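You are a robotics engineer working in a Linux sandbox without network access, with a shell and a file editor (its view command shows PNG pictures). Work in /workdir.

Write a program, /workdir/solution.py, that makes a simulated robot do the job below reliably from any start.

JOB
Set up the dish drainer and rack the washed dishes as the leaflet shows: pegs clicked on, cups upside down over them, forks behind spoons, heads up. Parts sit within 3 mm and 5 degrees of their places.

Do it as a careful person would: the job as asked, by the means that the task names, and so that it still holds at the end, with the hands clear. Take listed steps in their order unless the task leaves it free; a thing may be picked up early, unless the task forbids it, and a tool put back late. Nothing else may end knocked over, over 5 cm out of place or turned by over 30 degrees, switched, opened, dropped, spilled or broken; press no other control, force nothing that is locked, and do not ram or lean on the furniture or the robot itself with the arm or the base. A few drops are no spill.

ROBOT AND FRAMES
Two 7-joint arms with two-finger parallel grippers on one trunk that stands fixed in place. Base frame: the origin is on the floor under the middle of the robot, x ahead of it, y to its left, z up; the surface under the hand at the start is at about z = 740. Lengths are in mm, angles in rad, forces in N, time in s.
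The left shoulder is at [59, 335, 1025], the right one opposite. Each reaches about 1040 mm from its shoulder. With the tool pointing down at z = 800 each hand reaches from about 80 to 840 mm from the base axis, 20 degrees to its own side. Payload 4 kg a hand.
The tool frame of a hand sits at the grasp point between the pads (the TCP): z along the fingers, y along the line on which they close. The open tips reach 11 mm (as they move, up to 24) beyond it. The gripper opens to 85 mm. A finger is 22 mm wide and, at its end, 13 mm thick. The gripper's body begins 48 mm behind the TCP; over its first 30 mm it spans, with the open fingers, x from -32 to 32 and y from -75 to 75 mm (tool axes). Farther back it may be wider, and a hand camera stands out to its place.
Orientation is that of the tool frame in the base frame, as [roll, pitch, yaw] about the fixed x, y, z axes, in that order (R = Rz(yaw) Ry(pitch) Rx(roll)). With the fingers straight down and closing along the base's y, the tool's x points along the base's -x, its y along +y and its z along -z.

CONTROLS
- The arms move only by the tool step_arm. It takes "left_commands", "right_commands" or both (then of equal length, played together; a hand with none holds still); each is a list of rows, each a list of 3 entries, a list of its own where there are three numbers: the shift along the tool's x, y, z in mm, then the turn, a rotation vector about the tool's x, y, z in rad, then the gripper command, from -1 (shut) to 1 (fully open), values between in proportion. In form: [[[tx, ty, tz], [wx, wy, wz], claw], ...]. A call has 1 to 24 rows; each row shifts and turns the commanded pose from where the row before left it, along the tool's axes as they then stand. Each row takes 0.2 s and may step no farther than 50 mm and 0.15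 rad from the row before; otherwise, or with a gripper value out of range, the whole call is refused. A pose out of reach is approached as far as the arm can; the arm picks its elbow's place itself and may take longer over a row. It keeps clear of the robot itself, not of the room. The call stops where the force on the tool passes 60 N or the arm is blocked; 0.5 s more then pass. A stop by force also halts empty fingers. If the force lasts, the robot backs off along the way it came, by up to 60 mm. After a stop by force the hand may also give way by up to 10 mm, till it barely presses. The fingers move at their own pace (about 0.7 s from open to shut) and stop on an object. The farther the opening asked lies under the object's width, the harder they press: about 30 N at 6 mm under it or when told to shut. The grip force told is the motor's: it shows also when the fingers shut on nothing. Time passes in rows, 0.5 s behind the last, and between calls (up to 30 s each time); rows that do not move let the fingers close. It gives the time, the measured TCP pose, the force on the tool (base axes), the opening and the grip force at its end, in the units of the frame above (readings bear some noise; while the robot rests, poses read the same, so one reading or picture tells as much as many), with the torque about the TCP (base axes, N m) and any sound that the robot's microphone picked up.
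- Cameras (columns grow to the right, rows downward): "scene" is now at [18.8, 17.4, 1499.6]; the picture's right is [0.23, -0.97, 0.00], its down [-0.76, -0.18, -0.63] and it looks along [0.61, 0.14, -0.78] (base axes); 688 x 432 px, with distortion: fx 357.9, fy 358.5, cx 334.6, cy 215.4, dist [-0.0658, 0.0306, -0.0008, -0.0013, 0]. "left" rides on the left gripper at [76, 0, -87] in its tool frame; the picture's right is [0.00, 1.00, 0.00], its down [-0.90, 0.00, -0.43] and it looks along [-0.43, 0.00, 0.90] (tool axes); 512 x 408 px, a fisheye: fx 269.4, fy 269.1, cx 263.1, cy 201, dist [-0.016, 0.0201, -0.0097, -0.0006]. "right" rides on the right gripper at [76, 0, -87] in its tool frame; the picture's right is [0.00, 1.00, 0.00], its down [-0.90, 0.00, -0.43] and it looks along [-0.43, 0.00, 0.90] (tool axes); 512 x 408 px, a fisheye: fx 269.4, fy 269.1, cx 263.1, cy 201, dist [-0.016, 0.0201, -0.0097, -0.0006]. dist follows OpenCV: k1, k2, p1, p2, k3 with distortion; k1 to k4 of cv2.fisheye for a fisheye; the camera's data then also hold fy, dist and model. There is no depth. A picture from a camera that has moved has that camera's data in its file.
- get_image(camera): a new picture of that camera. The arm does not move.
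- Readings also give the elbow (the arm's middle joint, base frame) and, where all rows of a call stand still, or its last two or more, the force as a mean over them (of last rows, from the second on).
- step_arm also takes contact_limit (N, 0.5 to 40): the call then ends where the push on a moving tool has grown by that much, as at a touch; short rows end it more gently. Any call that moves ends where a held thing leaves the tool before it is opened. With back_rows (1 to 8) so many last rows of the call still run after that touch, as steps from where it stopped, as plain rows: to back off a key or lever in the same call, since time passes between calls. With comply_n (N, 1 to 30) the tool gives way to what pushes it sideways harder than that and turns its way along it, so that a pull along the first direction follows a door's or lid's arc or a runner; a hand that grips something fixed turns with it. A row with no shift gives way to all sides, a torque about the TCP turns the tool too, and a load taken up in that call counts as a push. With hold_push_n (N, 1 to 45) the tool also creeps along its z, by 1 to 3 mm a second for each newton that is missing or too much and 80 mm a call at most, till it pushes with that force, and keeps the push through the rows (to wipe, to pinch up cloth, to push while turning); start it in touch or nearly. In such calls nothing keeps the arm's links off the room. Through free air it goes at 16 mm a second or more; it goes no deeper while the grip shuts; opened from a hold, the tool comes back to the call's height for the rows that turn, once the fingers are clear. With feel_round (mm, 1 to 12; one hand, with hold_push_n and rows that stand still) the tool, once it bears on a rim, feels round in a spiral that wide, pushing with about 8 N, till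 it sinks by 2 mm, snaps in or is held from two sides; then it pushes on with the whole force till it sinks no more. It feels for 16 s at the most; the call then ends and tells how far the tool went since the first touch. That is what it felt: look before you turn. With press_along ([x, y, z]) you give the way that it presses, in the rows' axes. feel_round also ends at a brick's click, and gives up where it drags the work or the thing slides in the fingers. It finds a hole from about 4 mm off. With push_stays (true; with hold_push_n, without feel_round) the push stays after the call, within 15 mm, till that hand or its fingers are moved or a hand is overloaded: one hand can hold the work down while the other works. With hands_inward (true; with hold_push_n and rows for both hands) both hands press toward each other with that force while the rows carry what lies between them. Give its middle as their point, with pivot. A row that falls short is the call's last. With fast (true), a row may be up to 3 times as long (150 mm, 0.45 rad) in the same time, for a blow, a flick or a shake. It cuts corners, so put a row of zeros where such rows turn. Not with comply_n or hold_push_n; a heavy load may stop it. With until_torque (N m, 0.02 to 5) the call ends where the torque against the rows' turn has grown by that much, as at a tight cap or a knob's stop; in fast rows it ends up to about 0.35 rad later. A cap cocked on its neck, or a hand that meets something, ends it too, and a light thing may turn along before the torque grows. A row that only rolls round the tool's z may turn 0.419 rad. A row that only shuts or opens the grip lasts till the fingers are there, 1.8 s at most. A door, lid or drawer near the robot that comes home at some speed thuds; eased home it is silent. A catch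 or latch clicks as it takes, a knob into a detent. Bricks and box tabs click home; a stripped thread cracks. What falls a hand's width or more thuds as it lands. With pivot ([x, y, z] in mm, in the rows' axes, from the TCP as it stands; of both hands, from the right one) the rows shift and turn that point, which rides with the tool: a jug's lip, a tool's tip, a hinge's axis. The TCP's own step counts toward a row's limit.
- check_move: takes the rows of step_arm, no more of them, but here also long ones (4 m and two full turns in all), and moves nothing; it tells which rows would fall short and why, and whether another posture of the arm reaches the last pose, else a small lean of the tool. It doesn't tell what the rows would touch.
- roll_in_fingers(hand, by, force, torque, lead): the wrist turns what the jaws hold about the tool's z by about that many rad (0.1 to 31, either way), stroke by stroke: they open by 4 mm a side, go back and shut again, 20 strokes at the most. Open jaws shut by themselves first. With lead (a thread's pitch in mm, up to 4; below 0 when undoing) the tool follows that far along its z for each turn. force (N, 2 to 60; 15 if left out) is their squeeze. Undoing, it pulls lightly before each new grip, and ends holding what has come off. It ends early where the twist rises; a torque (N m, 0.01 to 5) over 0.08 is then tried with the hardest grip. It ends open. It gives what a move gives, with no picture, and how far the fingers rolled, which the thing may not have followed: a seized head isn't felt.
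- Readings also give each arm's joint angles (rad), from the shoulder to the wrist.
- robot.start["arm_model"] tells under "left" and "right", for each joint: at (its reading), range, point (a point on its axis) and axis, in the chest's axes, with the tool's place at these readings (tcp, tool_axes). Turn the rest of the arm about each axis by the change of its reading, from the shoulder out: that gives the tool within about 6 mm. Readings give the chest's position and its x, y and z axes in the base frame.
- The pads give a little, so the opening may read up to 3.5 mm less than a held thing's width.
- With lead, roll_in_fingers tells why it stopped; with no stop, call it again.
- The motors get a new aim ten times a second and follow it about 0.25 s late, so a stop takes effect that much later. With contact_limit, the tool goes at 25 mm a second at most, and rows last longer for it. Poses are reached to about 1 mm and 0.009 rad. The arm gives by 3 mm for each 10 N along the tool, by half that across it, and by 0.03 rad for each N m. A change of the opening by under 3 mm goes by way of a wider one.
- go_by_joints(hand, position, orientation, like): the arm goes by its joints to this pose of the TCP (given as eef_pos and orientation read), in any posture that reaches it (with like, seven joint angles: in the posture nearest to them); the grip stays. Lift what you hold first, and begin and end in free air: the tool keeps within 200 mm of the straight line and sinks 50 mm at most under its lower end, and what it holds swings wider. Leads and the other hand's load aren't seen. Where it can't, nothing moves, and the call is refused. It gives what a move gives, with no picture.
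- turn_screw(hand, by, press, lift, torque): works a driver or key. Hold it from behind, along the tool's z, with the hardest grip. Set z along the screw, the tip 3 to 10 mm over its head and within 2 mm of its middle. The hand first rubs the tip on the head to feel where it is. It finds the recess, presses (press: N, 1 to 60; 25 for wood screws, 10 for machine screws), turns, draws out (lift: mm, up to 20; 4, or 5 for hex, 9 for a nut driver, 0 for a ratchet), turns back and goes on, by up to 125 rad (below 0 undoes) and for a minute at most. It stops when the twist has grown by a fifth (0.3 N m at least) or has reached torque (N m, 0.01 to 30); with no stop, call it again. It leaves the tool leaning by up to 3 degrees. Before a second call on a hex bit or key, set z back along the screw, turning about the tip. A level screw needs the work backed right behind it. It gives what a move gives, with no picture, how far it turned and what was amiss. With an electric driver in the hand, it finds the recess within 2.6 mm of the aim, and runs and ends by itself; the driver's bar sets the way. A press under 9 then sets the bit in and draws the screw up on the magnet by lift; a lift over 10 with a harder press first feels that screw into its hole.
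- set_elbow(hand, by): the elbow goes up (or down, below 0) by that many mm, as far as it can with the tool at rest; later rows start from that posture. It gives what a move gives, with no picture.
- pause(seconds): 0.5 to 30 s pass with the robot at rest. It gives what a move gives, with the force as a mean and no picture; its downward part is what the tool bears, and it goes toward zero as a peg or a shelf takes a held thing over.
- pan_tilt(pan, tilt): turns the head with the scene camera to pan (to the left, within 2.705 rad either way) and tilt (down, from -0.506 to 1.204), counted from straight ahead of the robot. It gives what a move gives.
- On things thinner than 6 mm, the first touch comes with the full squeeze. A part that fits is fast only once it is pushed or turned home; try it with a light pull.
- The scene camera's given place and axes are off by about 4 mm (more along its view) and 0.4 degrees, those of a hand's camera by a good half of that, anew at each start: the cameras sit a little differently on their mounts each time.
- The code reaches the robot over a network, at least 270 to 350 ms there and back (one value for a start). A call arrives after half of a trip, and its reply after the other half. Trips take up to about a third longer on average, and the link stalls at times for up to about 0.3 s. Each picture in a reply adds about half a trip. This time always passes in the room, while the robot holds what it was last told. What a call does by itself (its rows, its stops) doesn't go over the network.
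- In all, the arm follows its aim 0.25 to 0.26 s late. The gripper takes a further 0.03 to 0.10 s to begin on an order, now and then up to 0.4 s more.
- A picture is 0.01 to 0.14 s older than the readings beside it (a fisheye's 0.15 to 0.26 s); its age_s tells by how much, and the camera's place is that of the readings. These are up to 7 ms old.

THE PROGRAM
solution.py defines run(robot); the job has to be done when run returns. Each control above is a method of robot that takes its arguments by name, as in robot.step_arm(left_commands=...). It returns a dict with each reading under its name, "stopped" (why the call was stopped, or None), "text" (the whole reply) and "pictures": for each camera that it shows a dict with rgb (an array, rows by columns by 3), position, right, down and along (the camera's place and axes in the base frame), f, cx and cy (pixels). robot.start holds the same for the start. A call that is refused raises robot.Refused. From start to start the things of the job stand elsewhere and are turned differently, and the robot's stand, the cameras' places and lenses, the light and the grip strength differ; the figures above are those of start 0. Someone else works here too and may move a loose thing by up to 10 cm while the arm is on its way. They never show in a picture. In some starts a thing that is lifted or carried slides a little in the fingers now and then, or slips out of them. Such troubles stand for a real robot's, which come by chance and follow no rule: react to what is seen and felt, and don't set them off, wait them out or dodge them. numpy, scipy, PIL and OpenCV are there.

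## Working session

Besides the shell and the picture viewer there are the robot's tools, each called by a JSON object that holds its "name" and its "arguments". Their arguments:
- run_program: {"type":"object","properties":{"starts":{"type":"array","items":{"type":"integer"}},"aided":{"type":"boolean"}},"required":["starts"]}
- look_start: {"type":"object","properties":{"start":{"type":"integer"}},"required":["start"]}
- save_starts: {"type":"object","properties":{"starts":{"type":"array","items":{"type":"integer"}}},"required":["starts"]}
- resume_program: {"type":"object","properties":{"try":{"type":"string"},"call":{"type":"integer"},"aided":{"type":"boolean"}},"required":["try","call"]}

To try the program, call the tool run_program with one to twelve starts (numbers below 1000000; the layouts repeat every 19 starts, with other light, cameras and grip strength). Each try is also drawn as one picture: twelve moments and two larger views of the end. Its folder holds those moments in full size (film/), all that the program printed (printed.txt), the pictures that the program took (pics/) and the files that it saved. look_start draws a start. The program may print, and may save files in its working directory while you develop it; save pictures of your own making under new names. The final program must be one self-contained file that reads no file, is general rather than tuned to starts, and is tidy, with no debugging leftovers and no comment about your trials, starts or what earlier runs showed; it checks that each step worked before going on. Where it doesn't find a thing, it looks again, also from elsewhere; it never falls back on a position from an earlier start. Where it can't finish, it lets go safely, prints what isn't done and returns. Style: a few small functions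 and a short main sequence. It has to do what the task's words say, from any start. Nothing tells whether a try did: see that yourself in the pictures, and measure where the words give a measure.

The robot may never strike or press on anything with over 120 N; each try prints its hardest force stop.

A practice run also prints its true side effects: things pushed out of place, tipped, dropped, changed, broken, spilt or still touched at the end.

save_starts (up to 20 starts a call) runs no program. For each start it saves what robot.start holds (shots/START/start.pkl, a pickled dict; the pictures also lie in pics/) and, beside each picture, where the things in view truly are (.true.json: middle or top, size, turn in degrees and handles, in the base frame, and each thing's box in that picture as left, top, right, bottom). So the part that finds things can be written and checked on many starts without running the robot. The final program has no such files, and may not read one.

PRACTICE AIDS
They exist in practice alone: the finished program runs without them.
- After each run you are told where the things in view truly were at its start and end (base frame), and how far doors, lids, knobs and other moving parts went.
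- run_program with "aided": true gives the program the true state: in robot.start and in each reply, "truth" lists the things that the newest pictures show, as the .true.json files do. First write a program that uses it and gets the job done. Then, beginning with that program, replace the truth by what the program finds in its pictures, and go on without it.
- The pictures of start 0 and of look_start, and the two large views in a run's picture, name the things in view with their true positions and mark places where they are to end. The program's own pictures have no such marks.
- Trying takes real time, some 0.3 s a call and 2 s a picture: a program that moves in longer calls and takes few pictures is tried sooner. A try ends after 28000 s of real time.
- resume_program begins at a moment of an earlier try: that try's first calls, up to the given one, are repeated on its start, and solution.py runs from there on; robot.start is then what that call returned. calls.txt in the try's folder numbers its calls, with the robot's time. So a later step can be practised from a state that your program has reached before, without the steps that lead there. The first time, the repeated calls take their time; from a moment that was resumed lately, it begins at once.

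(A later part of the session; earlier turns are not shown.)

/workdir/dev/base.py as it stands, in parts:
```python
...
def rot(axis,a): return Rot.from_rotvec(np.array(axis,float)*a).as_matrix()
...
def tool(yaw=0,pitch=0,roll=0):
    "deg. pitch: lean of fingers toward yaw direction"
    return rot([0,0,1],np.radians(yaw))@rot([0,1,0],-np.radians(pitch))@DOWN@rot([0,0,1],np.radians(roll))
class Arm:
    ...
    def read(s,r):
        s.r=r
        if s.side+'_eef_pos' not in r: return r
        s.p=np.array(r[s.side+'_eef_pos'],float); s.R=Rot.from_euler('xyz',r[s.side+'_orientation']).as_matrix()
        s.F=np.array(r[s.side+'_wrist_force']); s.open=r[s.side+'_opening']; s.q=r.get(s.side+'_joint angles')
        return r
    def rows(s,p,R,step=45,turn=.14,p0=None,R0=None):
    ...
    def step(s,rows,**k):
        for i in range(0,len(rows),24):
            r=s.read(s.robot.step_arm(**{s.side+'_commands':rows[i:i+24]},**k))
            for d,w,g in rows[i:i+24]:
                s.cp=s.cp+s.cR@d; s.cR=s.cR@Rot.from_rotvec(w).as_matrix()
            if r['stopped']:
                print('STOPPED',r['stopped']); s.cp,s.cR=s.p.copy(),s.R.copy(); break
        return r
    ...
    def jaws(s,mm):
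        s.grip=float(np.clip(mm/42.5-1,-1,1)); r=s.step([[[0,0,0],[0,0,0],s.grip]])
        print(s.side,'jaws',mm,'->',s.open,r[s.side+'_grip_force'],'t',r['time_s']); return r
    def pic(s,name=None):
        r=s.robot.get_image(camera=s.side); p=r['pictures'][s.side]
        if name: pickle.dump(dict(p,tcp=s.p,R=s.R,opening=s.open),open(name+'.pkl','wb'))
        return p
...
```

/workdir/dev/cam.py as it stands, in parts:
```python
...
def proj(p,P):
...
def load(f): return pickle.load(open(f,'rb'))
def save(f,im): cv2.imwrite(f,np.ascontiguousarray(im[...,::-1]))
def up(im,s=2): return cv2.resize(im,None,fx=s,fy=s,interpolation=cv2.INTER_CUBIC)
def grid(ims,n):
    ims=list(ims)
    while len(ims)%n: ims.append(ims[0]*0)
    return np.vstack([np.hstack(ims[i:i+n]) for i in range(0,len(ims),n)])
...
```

View /workdir/out/a.png

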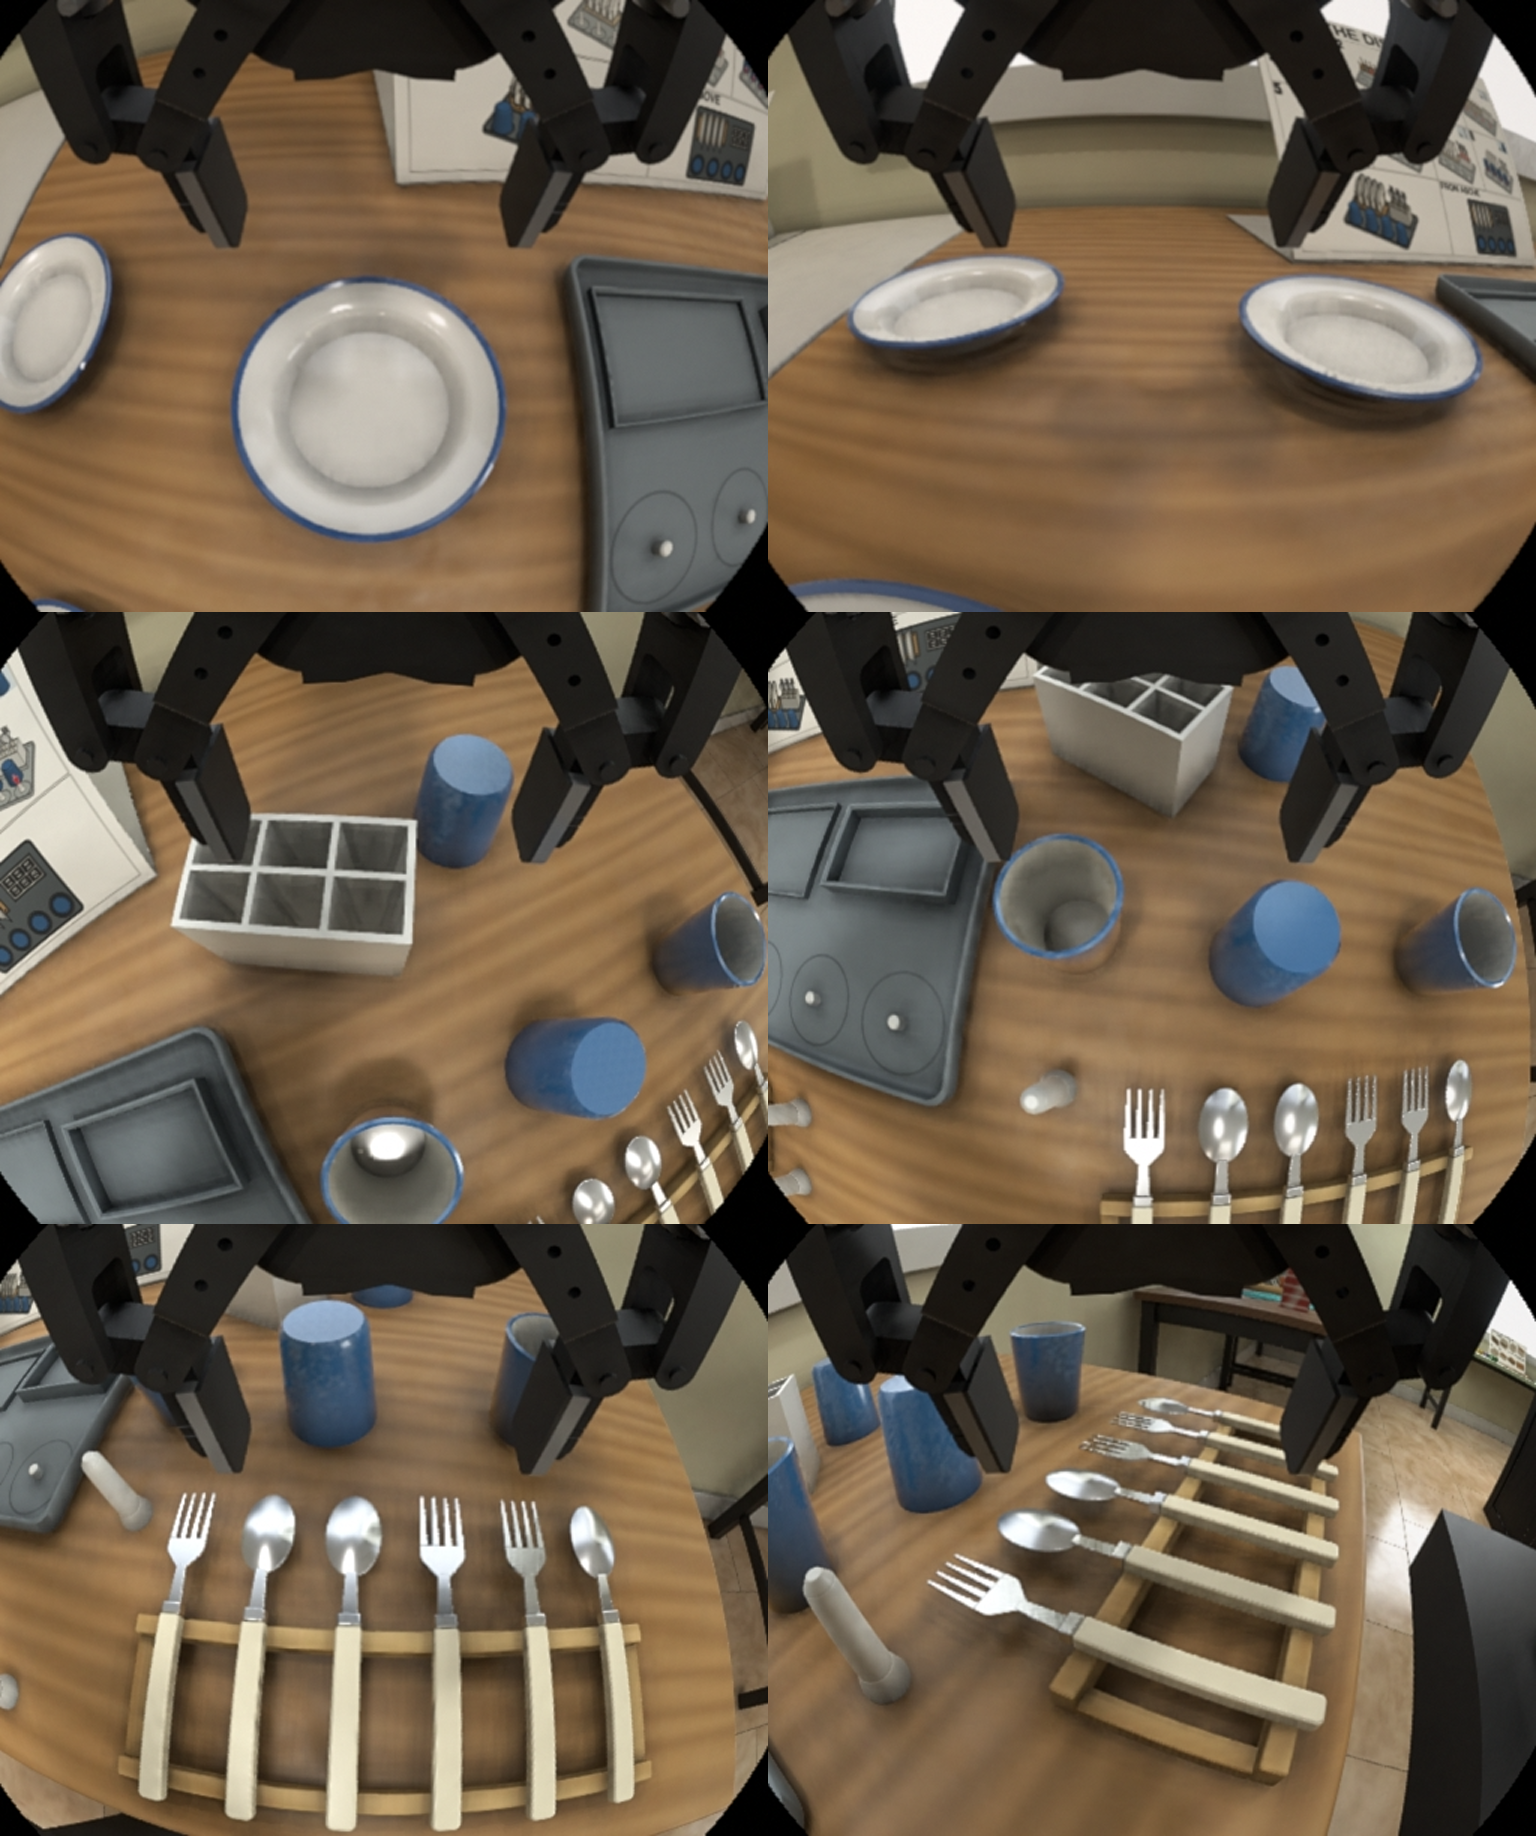

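```bash
cd /workdir
cat > dev/kin.py <<'E'
SH={'left':np.array([60,330,1025.]),'right':np.array([60,-330,1025.])}
SG={'left':np.array([-1,1,1,1,1,1,1.]),'right':np.array([1,1,-1,1,-1,1,-1.])}
L1,L2,L3=420.8,314.4,309.5
LO=np.array([-3.054,-2.199,-3.054,.035,-3.054,-2.042,-3.054]);HI=np.array([3.054,2.199,3.054,2.531,3.054,2.042,3.054])
def Rz(a): return rot([0,0,1],a)
def Ry(a): return rot([0,1,0],a)
def fk(side,q):
    a=q*SG[side]; R=Rz(a[0])@Ry(a[1])@Rz(a[2]); e=SH[side]+L1*R[:,2]; R=R@Ry(a[3]); w=e+L2*R[:,2]
    R=R@Rz(a[4])@Ry(a[5])@Rz(a[6]+np.pi); return w+L3*R[:,2],R,e
def ik(side,p,R,sw=0.):
    w=p-L3*R[:,2]-SH[side]; d=np.linalg.norm(w); n=w/d; d=min(d,L1+L2-.5)
    u=np.array([0,0,1.])-n[2]*n; u/=np.linalg.norm(u); u=rot(n,sw)@u
    c=(L1**2+d*d-L2**2)/(2*L1*d); e=c*n+np.sqrt(1-c*c)*u
    a1=np.arctan2(e[1],e[0]);a2=np.arccos(e[2]); A=Rz(a1)@Ry(a2)
    f=A.T@(n*d-L1*e)/L2; a3=np.arctan2(f[1],f[0]);a4=np.arccos(f[2]); A=A@Rz(a3)@Ry(a4)
    W=A.T@R@Rz(np.pi); a5=np.arctan2(W[1,2],W[0,2]);a6=np.arccos(W[2,2]);a7=np.arctan2(W[2,1],-W[2,0])
    if abs(a5)>np.pi/2: a5-=np.sign(a5)*np.pi;a6=-a6;a7-=np.sign(a7)*np.pi
    return np.array([a1,a2,a3,a4,a5,a6,a7])*SG[side]
def jgo(A,p,R,sw=0):
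    p=np.array(p,float); q=ik(A.side,p,R,sw)
    try:
        r=A.read(A.robot.go_by_joints(hand=A.side,position=p.tolist(),orientation=Rot.from_matrix(R).as_euler('xyz').tolist(),like=q.tolist()))
    except A.robot.Refused as e:
        print('REFUSED',e); return
    A.cp,A.cR=A.p.copy(),A.R.copy()
    print('jgo',A.side,p,'err',np.round(A.p-p,1),np.round(np.degrees(Rot.from_matrix(A.R@R.T).as_rotvec()),2),'q',A.q,'mine',q.round(2),r['time_s'],r['stopped'])
    return r
def mv(A,p,R,n=1):
    for i in range(n):
        A.cp,A.cR=A.p.copy(),A.R.copy()
        r=A.step(A.rows(p,R)+[[[0,0,0],[0,0,0],A.grip]])
        ex=[l for l in r['text'].split('\n') if not l.startswith(('left','right','time','chest','head'))]
        print(A.side[0],np.round(p),'err',np.round(A.p-p,1),np.round(np.degrees(Rot.from_matrix(A.R@R.T).as_rotvec()),2),'q',np.round(A.q,2),r['time_s'],ex)
E
cat > dev/e1.py <<'E'
def run(robot):
    L=Arm(robot,'left'); R=Arm(robot,'right')
    r=jgo(L,[400,200,1000],tool(0,0,180)); print(r['text'])
    mv(L,[400,30,900],tool(0,0,180),4); L.pic('tl0')
    mv(L,[450,30,860],tool(0,20,180),2); L.pic('tl1')
    mv(L,[480,-40,880],tool(90,0,180),2); L.pic('tl2')
    mv(L,[480,0,880],tool(0,0,180),1)
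    mv(L,[480,100,880],tool(-90,0,180),2); L.pic('tl3')
    mv(L,[520,30,880],tool(-170,0,180),2); L.pic('tl4')
    mv(L,[500,95,830],tool(-90,0,180),1); 
    mv(L,[470,95,820],tool(0,0,180),2); L.pic('tl5')
    mv(L,[470,-60,820],tool(0,0,180),2); L.pic('tl6')
    mv(L,[380,-10,790],tool(0,45,180),2); L.pic('tl7')
    mv(L,[300,118,880],tool(0,0,180),1)
    mv(L,[240,118,840],tool(0,0,180),2); L.pic('r0')
    mv(L,[290,118,860],tool(0,40,180),2); L.pic('r1')
    mv(L,[300,60,860],tool(90,20,180),2); L.pic('r2')
    mv(L,[300,180,860],tool(0,0,180),1)
    mv(L,[300,160,860],tool(-90,20,180),2); L.pic('r3')
    mv(L,[290,20,820],tool(-90,30,180),2); L.pic('g0')
    mv(L,[350,300,1000],tool(0,0,180),1)
    mv(L,[470,309,830],tool(0,0,180),2); L.pic('p0')
    mv(L,[420,420,840],tool(0,0,180),1)
    mv(L,[420,420,800],tool(0,0,90),1)
    mv(L,[420,560,800],tool(0,0,90),1)
    mv(L,[460,540,790],tool(0,45,90),2); L.pic('p1')
    mv(L,[400,300,1000],tool(0,0,180),1)
    print(robot.check_move(left_commands=[[[500,0,0],[0,0,0],1]])['text'])
    print(robot.check_move(left_commands=[[[0,0,0],[0,0,4],1]]))
    jgo(R,[400,-300,1000],tool(0,0,180))
    mv(R,[600,-200,900],tool(-31,20,180),2); R.pic('h0')
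    mv(R,[565,-180,860],tool(-31,0,180),2); R.pic('h1')
    mv(R,[610,-205,850],tool(-31,35,180),2); R.pic('h2')
    mv(R,[440,-250,860],tool(0,0,180),2); R.pic('c0')
    mv(R,[290,-350,830],tool(0,0,180),2); R.pic('f0')
    mv(R,[330,-290,800],tool(0,-10,180),2); R.pic('f1')
    mv(R,[450,-200,1000],tool(0,0,180),1)
    mv(R,[450,-100,1000],tool(90,90,180),2)
    mv(L,[450,100,1050],tool(-90,60,180),1)
    mv(L,[450,-130,1140],tool(-90,25,180),2)
    for o in (85,60,40,20,0):
        R.jaws(o); L.pic(f'hand{o}'); R.pic(f'own{o}')
    R.jaws(40)
    mv(R,[450,-100,1000],tool(90,90,90),2); L.pic('handside')
    mv(L,[450,-230,1140],tool(-90,25,180),2); L.pic('handside2')
    mv(R,[450,-100,1000],tool(90,90,180),2); L.pic('handtop2')
E
cat dev/base.py dev/kin.py dev/e1.py > solution.py
```

```text
(no output)
```

{"name": "run_program", "arguments": {"starts": [7]}}

```text
start 7: the program ran to its end; ended at 189 s after 109 calls; force stops 0; side effects: none; picture: runs/005_start7/film.png
truly, at the start (base frame, mm): dish drainer middle [491.0, 30.0, 752.0], turned -92.0 degrees; plate rack middle [307.0, 118.0, 778.0], turned -91.0 degrees; small plate middle [321.0, 290.0, 752.0], turned -95.0 degrees; small plate middle [329.0, 464.0, 752.0], turned -97.0 degrees; small plate middle [521.0, 309.0, 752.0], turned -152.0 degrees; small plate middle [562.0, 527.0, 752.0], turned 13.0 degrees; juice cup middle [490.0, -196.0, 776.0], turned -80.0 degrees; juice cup middle [483.0, -302.0, 776.0], turned -100.0 degrees; juice cup middle [486.0, -427.0, 776.0], turned -91.0 degrees; juice cup middle [646.0, -324.0, 776.0], turned -97.0 degrees; cutlery holder middle [627.0, -216.0, 779.0], turned 59.0 degrees; fork middle [328.0, -246.0, 758.0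], turned 93.0 degrees; fork middle [335.0, -371.0, 758.0], turned 93.0 degrees; fork middle [337.0, -413.0, 758.0], turned 93.0 degrees; spoon middle [330.0, -287.0, 758.0], turned 93.0 degrees; spoon middle [332.0, -329.0, 758.0], turned 93.0 degrees
truly, at the end (base frame, mm): dish drainer middle [491.0, 30.0, 752.0], turned -92.0 degrees; plate rack middle [300.0, 130.0, 778.0], turned -91.0 degrees; small plate middle [321.0, 290.0, 752.0], turned -95.0 degrees; small plate middle [329.0, 464.0, 752.0], turned -97.0 degrees; small plate middle [521.0, 309.0, 752.0], turned -152.0 degrees; small plate middle [562.0, 527.0, 752.0], turned 13.0 degrees; juice cup middle [490.0, -196.0, 776.0], turned -80.0 degrees; juice cup middle [483.0, -302.0, 776.0], turned -100.0 degrees; juice cup middle [486.0, -427.0, 776.0], turned -91.0 degrees; juice cup middle [646.0, -324.0, 776.0], turned -97.0 degrees; cutlery holder middle [627.0, -216.0, 779.0], turned 59.0 degrees; fork middle [328.0, -246.0, 758.0], turned 93.0 degrees; fork middle [335.0, -371.0, 758.0], turned 93.0 degrees; fork middle [337.0, -413.0, 758.0], turned 93.0 degrees; spoon middle [330.0, -287.0, 758.0], turned 93.0 degrees; spoon middle [332.0, -329.0, 758.0], turned 93.0 degrees
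127.0 []
r [ 610 -205  850] err [0.5 0.4 0.5] [ 0.21  0.2  -0.06] q [ 0.86  0.72  0.56  1.83  0.43  0.37 -1.4 ] 129.8 []
r [ 610 -205  850] err [ 0.4 -0.4 -0.6] [-0.27  0.15  0.02] q [ 0.87  0.73  0.56  1.83  0.44  0.37 -1.41] 131.2 []
r [ 440 -250  860] err [-0.9  0.  -0.8] [ 0.09 -0.11  0.29] q [ 0.06  0.45 -0.2   1.98  0.13  0.72 -0.33] 134.0 []
r [ 440 -250  860] err [0.5 0.3 0.4] [ 0.09 -0.   -0.29] q [ 0.06  0.45 -0.2   1.97  0.13  0.73 -0.33] 135.3 []
r [ 290 -350  830] err [-0.4 -0.2 -1.2] [ 0.21 -0.11 -0.17] q [-0.25  0.28 -0.18  2.48  0.13  0.38 -0.05] 138.1 []
r [ 290 -350  830] err [-0.1  0.1 -0.3] [-0.38 -0.12  0.29] q [-0.23  0.28 -0.18  2.48  0.14  0.39 -0.07] 139.4 []
r [ 330 -290  800] err [ 0.1 -1.2  1.3] [ 0.09  0.08 -0.02] q [-0.04  0.51 -0.21  2.22  0.13  0.59 -0.26] 141.6 []
r [ 330 -290  800] err [ 0.2 -0.1  1.5] [ 0.09  0.08 -0.02] q [-0.04  0.51 -0.21  2.23  0.13  0.59 -0.27] 142.9 []
r [ 450 -200 1000] err [-0.8  3.3 -1.2] [-0.21  0.06 -0.29] q [ 0.13  0.31 -0.26  1.66  0.09  1.19 -0.42] 145.8 []
r [ 450 -100 1000] err [ 0.4 -0.9  0.4] [ 0.06 -0.08  0.16] q [-0.93  1.42 -1.28  2.   -0.51  0.62  2.15] 150.3 []
r [ 450 -100 1000] err [ 0.4 -1.1  0.5] [-0.01 -0.01  0.1 ] q [-0.93  1.42 -1.28  2.   -0.51  0.61  2.15] 151.6 []
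l [ 450  100 1050] err [1.  1.3 1.9] [-0.22 -0.3   0.23] q [ 0.28  0.4   0.51  1.93  1.93 -1.48 -0.79] 155.6 []
l [ 450 -130 1140] err [-2.5 -0.6 -0.8] [-0.21 -0.08 -0.14] q [ 1.14  0.56  0.9   1.04  2.3  -1.53 -1.98] 158.1 []
l [ 450 -130 1140] err [ 0.5  0.2 -0.8] [ 0.13  0.24 -0.12] q [ 1.13  0.57  0.89  1.02  2.3  -1.55 -1.99] 159.4 []
right jaws 85 -> 85.1 0.0 t 160.6
right jaws 60 -> 60.4 0.1 t 163.3
right jaws 40 -> 40.0 0.1 t 166.1
right jaws 20 -> 20.3 0.1 t 168.7
right jaws 0 -> 0.0 30.5 t 171.3
right jaws 40 -> 40.1 0.1 t 174.0
r [ 450 -100 1000] err [-0.1  0.3 -0.4] [-0.18  0.   -0.21] q [-0.95  1.8  -1.68  2.    0.48  0.57  2.78] 177.5 []
r [ 450 -100 1000] err [ 0.1  1.1 -0.9] [0.33 0.12 0.32] q [-0.94  1.81 -1.68  2.    0.47  0.58  2.79] 178.8 []
l [ 450 -230 1140] err [-1.6  1.5  1.3] [ 0.19  0.39 -0.19] q [ 1.08  0.76  0.85  0.62  2.2  -1.64 -2.24] 181.1 []
l [ 450 -230 1140] err [ 0.8 -0.5 -0.2] [-0.32 -0.29  0.35] q [ 1.09  0.76  0.85  0.65  2.21 -1.62 -2.23] 182.3 []
r [ 450 -100 1000] err [ 0.1 -1.1  0.4] [-0.18  0.12 -0.13] q [-0.96  1.55 -1.42  2.   -0.2   0.54  1.85] 186.4 []
r [ 450 -100 1000] err [ 0.1 -0.1  0.5] [-0.1   0.03 -0.07] q [-0.96  1.55 -1.42  2.   -0.2   0.54  1.85] 187.7 []
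```

```bash
cd /workdir; grep -v -E '^(left_|right_|time_s|chest|head)' runs/005_start7/printed.txt | head -48 | cut -c1-420 | sed 's/  */ /g'
```

```text
jgo left [ 400. 200. 1000.] err [0. 0. 0.4] [-0.03 0. -0.11] q [0.363, 0.185, 0.003, 1.806, -0.002, 1.15, -0.358] mine [ 0.37 0.18 0. 1.81 -0. 1.15 -0.37] 8.7 None
l [400 30 900] err [ 0.4 -0.9 -0.7] [-0.03 0.11 -0.17] q [ 0.67 0.5 -0.07 1.7 0.04 0.94 -0.75] 10.8 []
l [400 30 900] err [0.3 0.9 0.7] [-0.09 -0. 0.4 ] q [ 0.67 0.5 -0.07 1.7 0.04 0.94 -0.76] 12.2 []
l [400 30 900] err [ 0.6 -0.2 -0.7] [-0.02 0.11 -0.17] q [ 0.67 0.5 -0.07 1.7 0.04 0.94 -0.75] 13.4 []
l [400 30 900] err [-0.5 0.8 0.8] [-0.09 0. -0.17] q [ 0.67 0.49 -0.07 1.71 0.04 0.94 -0.75] 14.7 []
l [450 30 860] err [ 0.2 -0.1 -1.9] [0.3 0. 0.4] q [ 0.94 0.53 0.18 1.92 0.35 0.49 -1.1 ] 17.1 []
l [450 30 860] err [0. 0.3 1.3] [-0.19 -0.11 -0.19] q [ 0.93 0.52 0.17 1.92 0.35 0.48 -1.09] 18.4 []
l [480 -40 880] err [-1.1 0.3 0.7] [ 0.11 -0.21 0.18] q [ 0.93 0.75 0.38 1.34 -0.28 1.1 -2.09] 22.6 []
l [480 -40 880] err [-0.1 -0.7 -1.1] [ 0.11 0.09 -0.22] q [ 0.92 0.75 0.37 1.33 -0.28 1.11 -2.08] 23.9 []
l [480 0 880] err [0.2 0.1 0.9] [-0.09 -0.11 0.17] q [ 0.65 0.68 -0.03 1.43 0.02 1.03 -0.68] 28.0 []
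l [480 100 880] err [ 0.2 -0.5 0.4] [-0. -0.21 -0.01] q [ 0.22 0.62 -0.44 1.63 0.31 0.96 0.8 ] 31.5 []
l [480 100 880] err [ 0.1 -0.2 -1.1] [ 0. 0.38 -0.01] q [ 0.21 0.63 -0.45 1.63 0.31 0.96 0.81] 32.9 []
l [520 30 880] err [-0.2 0.3 -1.1] [ 0.12 -0.15 -0.11] q [ 0.19 0.85 -0.76 1.35 0.6 1.18 1.96] 36.5 []
l [520 30 880] err [-0.1 -0.2 0.5] [ 0.14 -0.27 0. ] q [ 0.19 0.84 -0.76 1.35 0.6 1.18 1.96] 37.8 []
l [500 95 830] err [ 1.2 0.3 -0.3] [-0.23 0.21 0.16] q [ 0.22 0.74 -0.42 1.61 0.36 0.88 0.78] 41.7 []
l [470 95 820] err [-1.4 1. 0.9] [0.03 0.11 0.11] q [ 0.52 0.65 0.01 1.73 -0.01 0.76 -0.51] 45.2 []
l [470 95 820] err [ 0.2 -0.8 -1.1] [-0.03 0.11 0. ] q [ 0.52 0.66 0.01 1.72 -0.01 0.76 -0.51] 46.6 []
l [470 -60 820] err [-1. 0.2 2. ] [ 0.26 -0.17 -0.11] q [ 0.78 0.82 0.03 1.36 -0.02 0.96 -0.74] 49.1 []
l [470 -60 820] err [-0.4 -0.3 -0.4] [-0.21 0. -0.11] q [ 0.77 0.82 0.02 1.36 -0.02 0.95 -0.74] 50.4 []
l [380 -10 790] err [-0.8 -1. -0.9] [ 0.15 0.08 -0.14] q [ 0.66 1.1 -0.94 2.14 1.82 1.52 -2.75] 56.1 []
l [380 -10 790] err [ 0.1 0.7 -0.2] [-0.27 0.08 -0.04] q [ 0.65 1.1 -0.94 2.15 1.82 1.52 -2.76] 57.4 []
l [300 118 880] err [ 1. -2.7 0.1] [ 0.09 -0.11 0.23] q [-0.18 0.94 -1.59 2.12 1.01 1.27 -1.86] 60.3 []
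l [240 118 840] err [0.7 2.6 0.1] [ 0.21 -0.23 0.23] q [-0.06 0.93 -1.51 2.31 1.1 1.12 -2.13] 61.9 []
l [240 118 840] err [ 0. -0.4 0.8] [-0.38 0.29 -0.29] q [-0.06 0.93 -1.52 2.31 1.09 1.12 -2.11] 63.1 []
l [290 118 860] err [-5.4 -1.6 -1.1] [0.39 3.39 0.02] q [ 0.51 1.04 -1.5 2.53 1.4 1.73 -2.97] 66.7 []
l [290 118 860] err [-3.4 -2.4 -0.2] [0.51 2.42 0.7 ] q [ 0.53 1.06 -1.5 2.52 1.4 1.77 -3. ] 67.8 []
l [300 60 860] err [ 0.4 -0.1 -0.1] [ 0.17 -0.09 -0.25] q [ 0.59 0.68 -0.64 1.78 0.56 1.2 -3.06] 71.9 []
l [300 60 860] err [-0.1 -0.3 -0.4] [ 0.11 -0.09 0.15] q [ 0.6 0.67 -0.62 1.78 0.55 1.19 -3.05] 73.2 []
l [300 180 860] err [0.4 0.2 0.2] [-0.44 -0.06 -0.11] q [-0.3 0.53 -1.15 2.27 0.72 0.77 -1.34] 77.4 []
l [300 160 860] err [-0.2 0. -1.2] [0.18 0.19 0.03] q [-0.68 0.95 -1.59 2.39 1.12 0.8 -0.05] 80.9 []
l [300 160 860] err [-0.2 0. -0.1] [0.18 0.19 0.15] q [-0.68 0.95 -1.6 2.39 1.11 0.8 -0.05] 82.1 []
l [290 20 820] err [-2. -0.2 3.4] [-0.08 -0.33 -0.28] q [-0.22 1.01 -1.32 2.38 1.73 0.57 -0.72] 84.7 []
l [290 20 820] err [ 0.7 0.1 -0.9] [-0.2 0.18 0.17] q [-0.23 1.03 -1.31 2.37 1.74 0.56 -0.73] 85.9 []
l [ 350 300 1000] err [ 0.5 -1.7 -1.9] [-0.21 -0.17 -0. ] q [-1.08 0.57 -1.74 1.98 0.58 1.32 -0.85] 90.0 []
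l [470 309 830] err [ 1.8 0.4 -0.3] [ 0.15 -0. -0.11] q [-0.66 0.91 -1.18 1.9 0.99 1.07 -0.96] 92.1 []
l [470 309 830] err [-0.2 0.4 1.2] [ 0.02 -0.23 -0.06] q [-0.66 0.91 -1.18 1.91 0.99 1.06 -0.96] 93.3 []
l [420 420 840] err [-1.1 0. 0. ] [-0.03 0.29 -0.23] q [-1.02 0.87 -1.26 2.03 0.99 1.06 -0.73] 95.6 []
l [420 420 800] err [0.6 1.4 0.4] [ 0. -0.09 0.3 ] q [-0.81 0.72 -0.81 2.07 0.82 0.71 -2.12] 99.2 []
l [420 560 800] err [ 0.1 0.8 -0.2] [ 0.23 -0.02 0.13] q [-1.1 0.81 -0.83 1.88 0.82 0.83 -1.74] 101.1 []
l [460 540 790] err [-0.6 -0.1 1.3] [-0.11 0.05 -0.22] q [-0.88 0.78 -0.01 2.42 0.83 -0.82 -1.51] 104.1 []
l [460 540 790] err [-0.4 -0.1 0.4] [-0.11 0.05 -0.22] q [-0.88 0.78 -0.01 2.42 0.83 -0.82 -1.5 ] 105.4 []
l [ 400 300 1000] err [ 1.6 -2.2 -2.1] [0.32 0. 0.4 ] q [ 0.86 0.17 0.89 1.89 3. -1.14 -3.06] 110.5 []
left hand would fall short: row 1 (row 1: joint 7 at its end (1 is at the shoulder); short by 167.0 mm and 0.0 rad; no clear posture reaches the last pose from here)
{'stopped': None, 'text': 'every row is in reach', 'every row is in reach': '', 'pictures': {}}
jgo right [ 400. -300. 1000.] err [-0.3 0.4 -0.2] [ 0.03 0.06 -0.11] q [0.122, 0.134, 0.042, 1.873, -0.007, 1.138, -0.079] mine [ 0.09 0.13 -0. 1.87 0. 1.14 -0.09] 119.7 None
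r [ 600 -200 900] err [-0.5 -2.3 0.8] [0.09 0.22 0.11] q [ 0.51 0.58 0.19 1.62 0.24 0.74 -1.06] 122.2 []
r [ 600 -200 900] err [0.4 0.4 0. ] [ 0.17 -0.3 0.11] q [ 0.52 0.58 0.2 1.63 0.25 0.73 -1.07] 123.5 []
r [ 565 -180 860] err [ 0.6 1.8 -1. ] [-0.42 -0.08 -0.23] q [ 0.3 0.7 0.01 1.48 0. 0.96 -0.84] 125.7 []
```

```bash
cd /workdir; python3 -c "
import sys;sys.path.insert(0,'dev')
from cam import *
d='runs/005_start7/'
save('out/a.png',grid([up(load(d+n+'.pkl')['rgb'],1.5) for n in ['tl5','tl6','tl7','r1','h1','h2']],2))
save('out/b.png',grid([load(d+n+'.pkl')['rgb'] for n in ['hand85','hand40','hand0','handside','handside2','handtop2','g0','p1','f1']],3))
"
```

```text
(no output)
```

View /workdir/out/a.png

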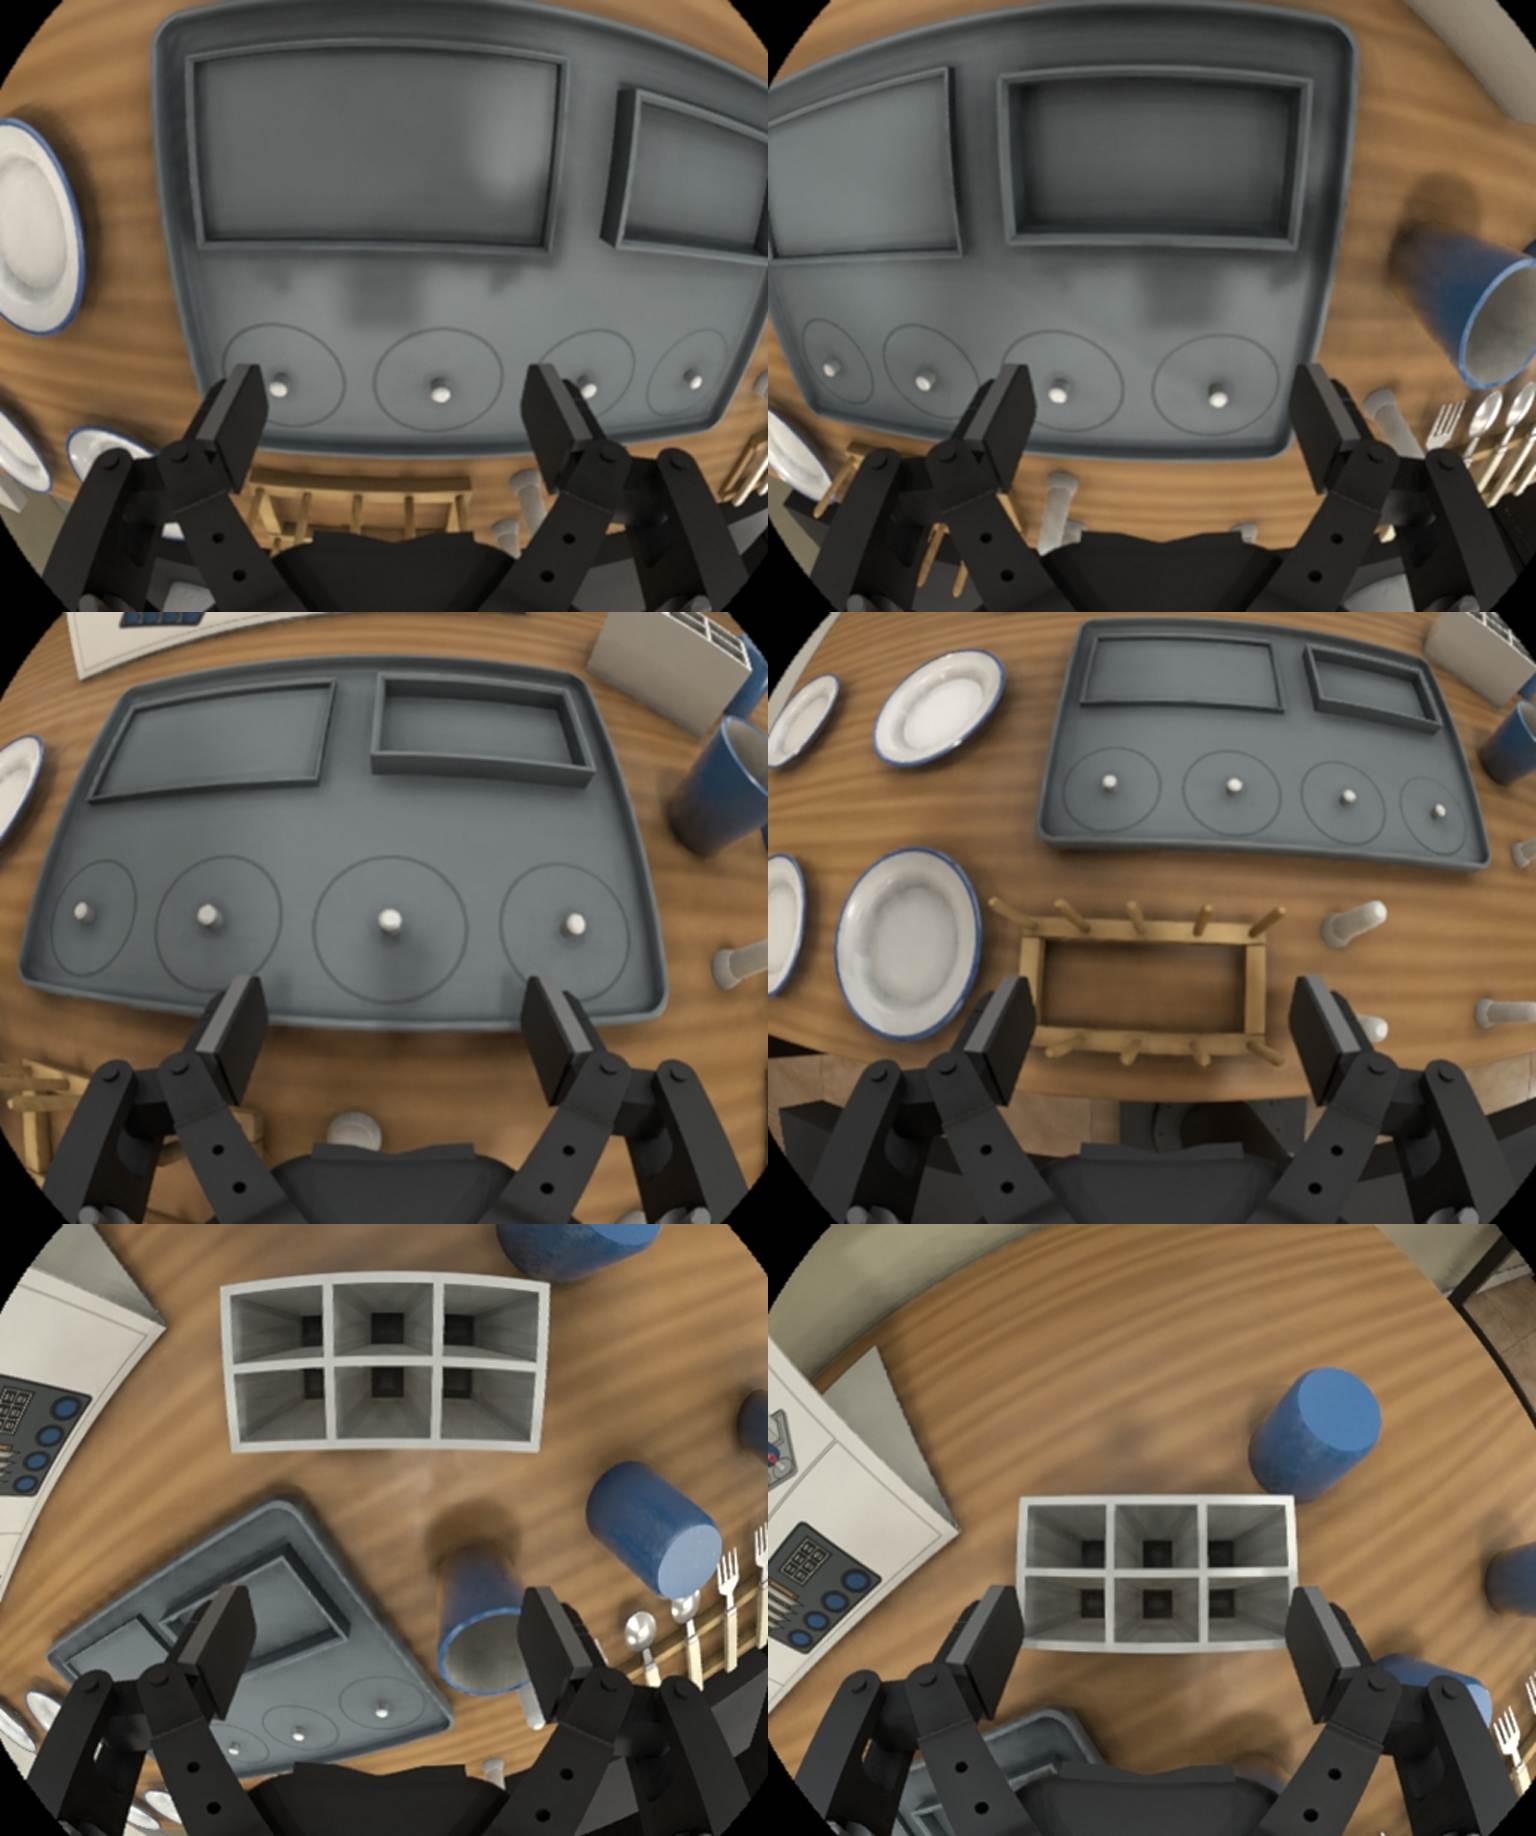

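View /workdir/out/b.png

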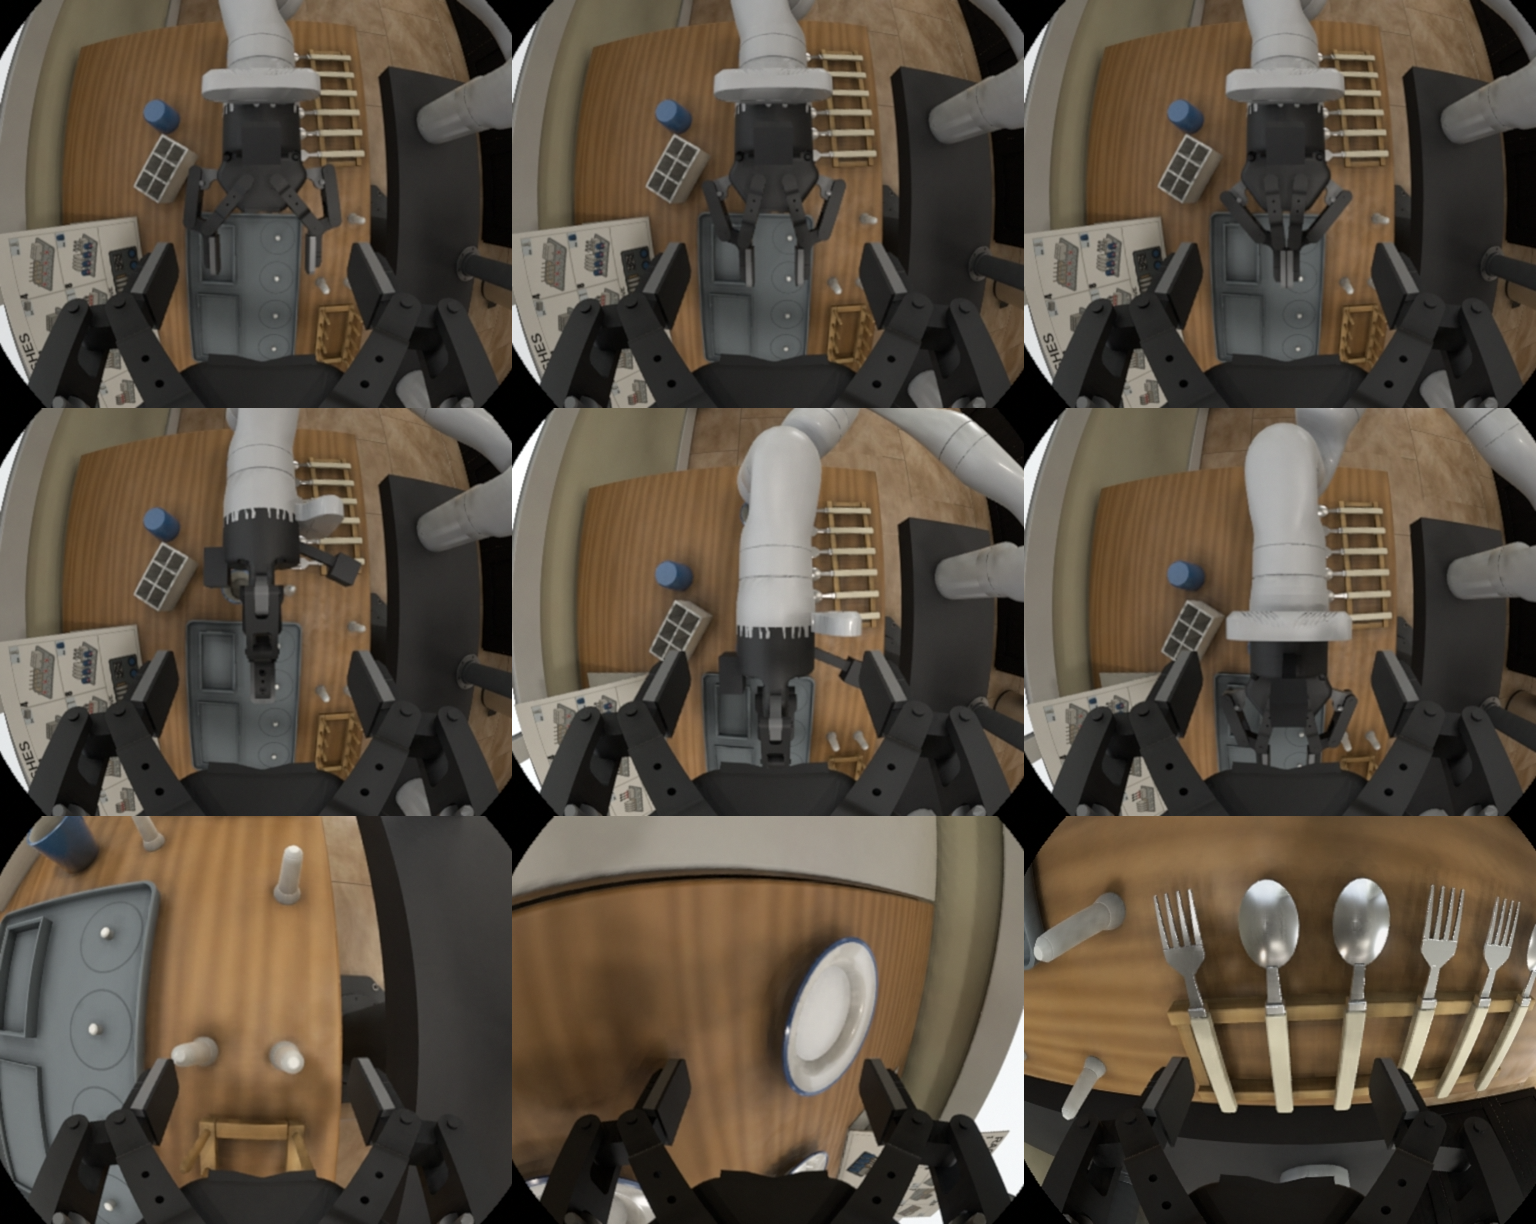

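```bash
cd /workdir; cat > dev/cal.py <<'E'
import sys;sys.path.insert(0,'dev')
from cam import *
from scipy.spatial.transform import Rotation as Rot
from scipy.optimize import least_squares
def corr(p,x):
    A=np.array([p['right'],p['down'],p['along']]).T; q=dict(p)
    q['position']=p['position']+A@x[:3]; A=A@Rot.from_rotvec(np.radians(x[3:6])).as_matrix()
    q['right'],q['down'],q['along']=A.T
    if len(x)>6: q['f']=p['f']*(1+x[6]/100);q['fy']=p['fy']*(1+x[6]/100)
    return q
def studs(t):
    c,s=np.cos(np.radians(t[2])),np.sin(np.radians(t[2]))
    return np.array([[t[0]+t[4]*c-u*s,t[1]+t[4]*s+u*c,t[3]] for u in np.array([1.5,.5,-.5,-1.5])*t[5]])
def blob(p,P):
    uv=proj(p,P); u,v=np.round(uv).astype(int); r=int(9*270/np.linalg.norm(P-p['position']))+2
    if not(r<u<511-r and r<v<407-r): return
    g=p['rgb'][v-r:v+r+1,u-r:u+r+1].astype(float).mean(2); m=np.median(g)
    if g.max()<m*1.4 or g.min()<35: return
    w=np.clip((g-m)/(g.max()-m)-.5,0,.3)/.3; Y,X=np.mgrid[v-r:v+r+1,u-r:u+r+1]
    return np.array([(w*X).sum(),(w*Y).sum()])/w.sum()
if __name__=='__main__':
    d='runs/005_start7/'
    ps=[load(d+n+'.pkl') for n in 'tl0 tl1 tl2 tl3 tl4 tl5 tl6 tl7 r1 g0'.split()]
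    t0=np.array([491,30,-1.5,752,-62,80.])
    obs=[(p,i,blob(p,P)) for p in ps for i,P in enumerate(studs(t0))]; obs=[o for o in obs if o[2] is not None]
    def res(x):
        t=np.r_[x[:4],-62,x[4]]; S=studs(t)
        return np.r_[np.concatenate([proj(corr(p,x[5:]),S[i])-uv for p,i,uv in obs]),x[5:8]/10,x[8:11]/1,x[11:]*1]
    for extra in (0,1):
        r=least_squares(res,np.r_[t0[:4],80,np.zeros(6+extra)],loss='soft_l1',f_scale=.3)
        print(len(obs),r.x.round(2),np.sqrt(np.mean(r.fun[:2*len(obs)]**2)))
    print(np.round(r.fun[:2*len(obs)].reshape(-1,2),1).T)
    for p in ps[:3]: print(p['R'].T@(p['position']-p['tcp']), (p['R'].T@np.array([p['right'],p['down'],p['along']]).T).round(4).ravel())
E
python3 dev/cal.py
```

```text
33 [ 4.8758e+02  2.9600e+01 -1.5700e+00  7.5666e+02  8.0030e+01  5.6000e-01
 -1.3100e+00 -5.2300e+00 -5.0000e-02 -5.0000e-02  1.1000e-01] 0.21988426357404162
33 [ 4.8758e+02  2.9600e+01 -1.5700e+00  7.5666e+02  8.0030e+01  5.8000e-01
 -1.3200e+00 -4.9400e+00 -6.0000e-02 -5.0000e-02  1.1000e-01 -1.1000e-01] 0.2197044830136372
[[ 0.4  0.1  0.1  0.3  0.3  0.2  0.4  0.1 -0.3  0.1  0.  -0.1 -0.1 -0.5
  -0.   0.  -0.1 -0.5 -0.6 -0.2 -0.5 -0.2  0.2 -0.1 -0.3 -0.2 -0.   0.
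   0.2  0.2  0.1  0.3  0.1]
 [ 0.2 -0.2 -0.1  0.   0.2  0.2  0.1 -0.  -0.3  0.2 -0.3  0.3  0.2  0.
   0.2  0.1 -0.2 -0.2 -0.  -0.   0.  -0.  -0.1  0.   0.   0.2 -0.3 -0.2
  -0.1  0.2 -0.1  0.1 -0.2]]
[ 76.30235665   0.80806359 -85.99882211] [ 5.000e-04 -9.024e-01 -4.310e-01  1.000e+00  1.300e-03 -1.500e-03
  2.000e-03 -4.310e-01  9.024e-01]
[ 76.30866833   0.7270988  -86.53651521] [ 1.000e-04 -9.029e-01 -4.297e-01  1.000e+00  1.200e-03 -2.200e-03
  2.500e-03 -4.297e-01  9.029e-01]
[ 75.07706593   0.77796112 -86.45136753] [ 4.000e-04 -9.027e-01 -4.301e-01  1.000e+00  2.000e-04  7.000e-04
 -5.000e-04 -4.301e-01  9.027e-01]
```

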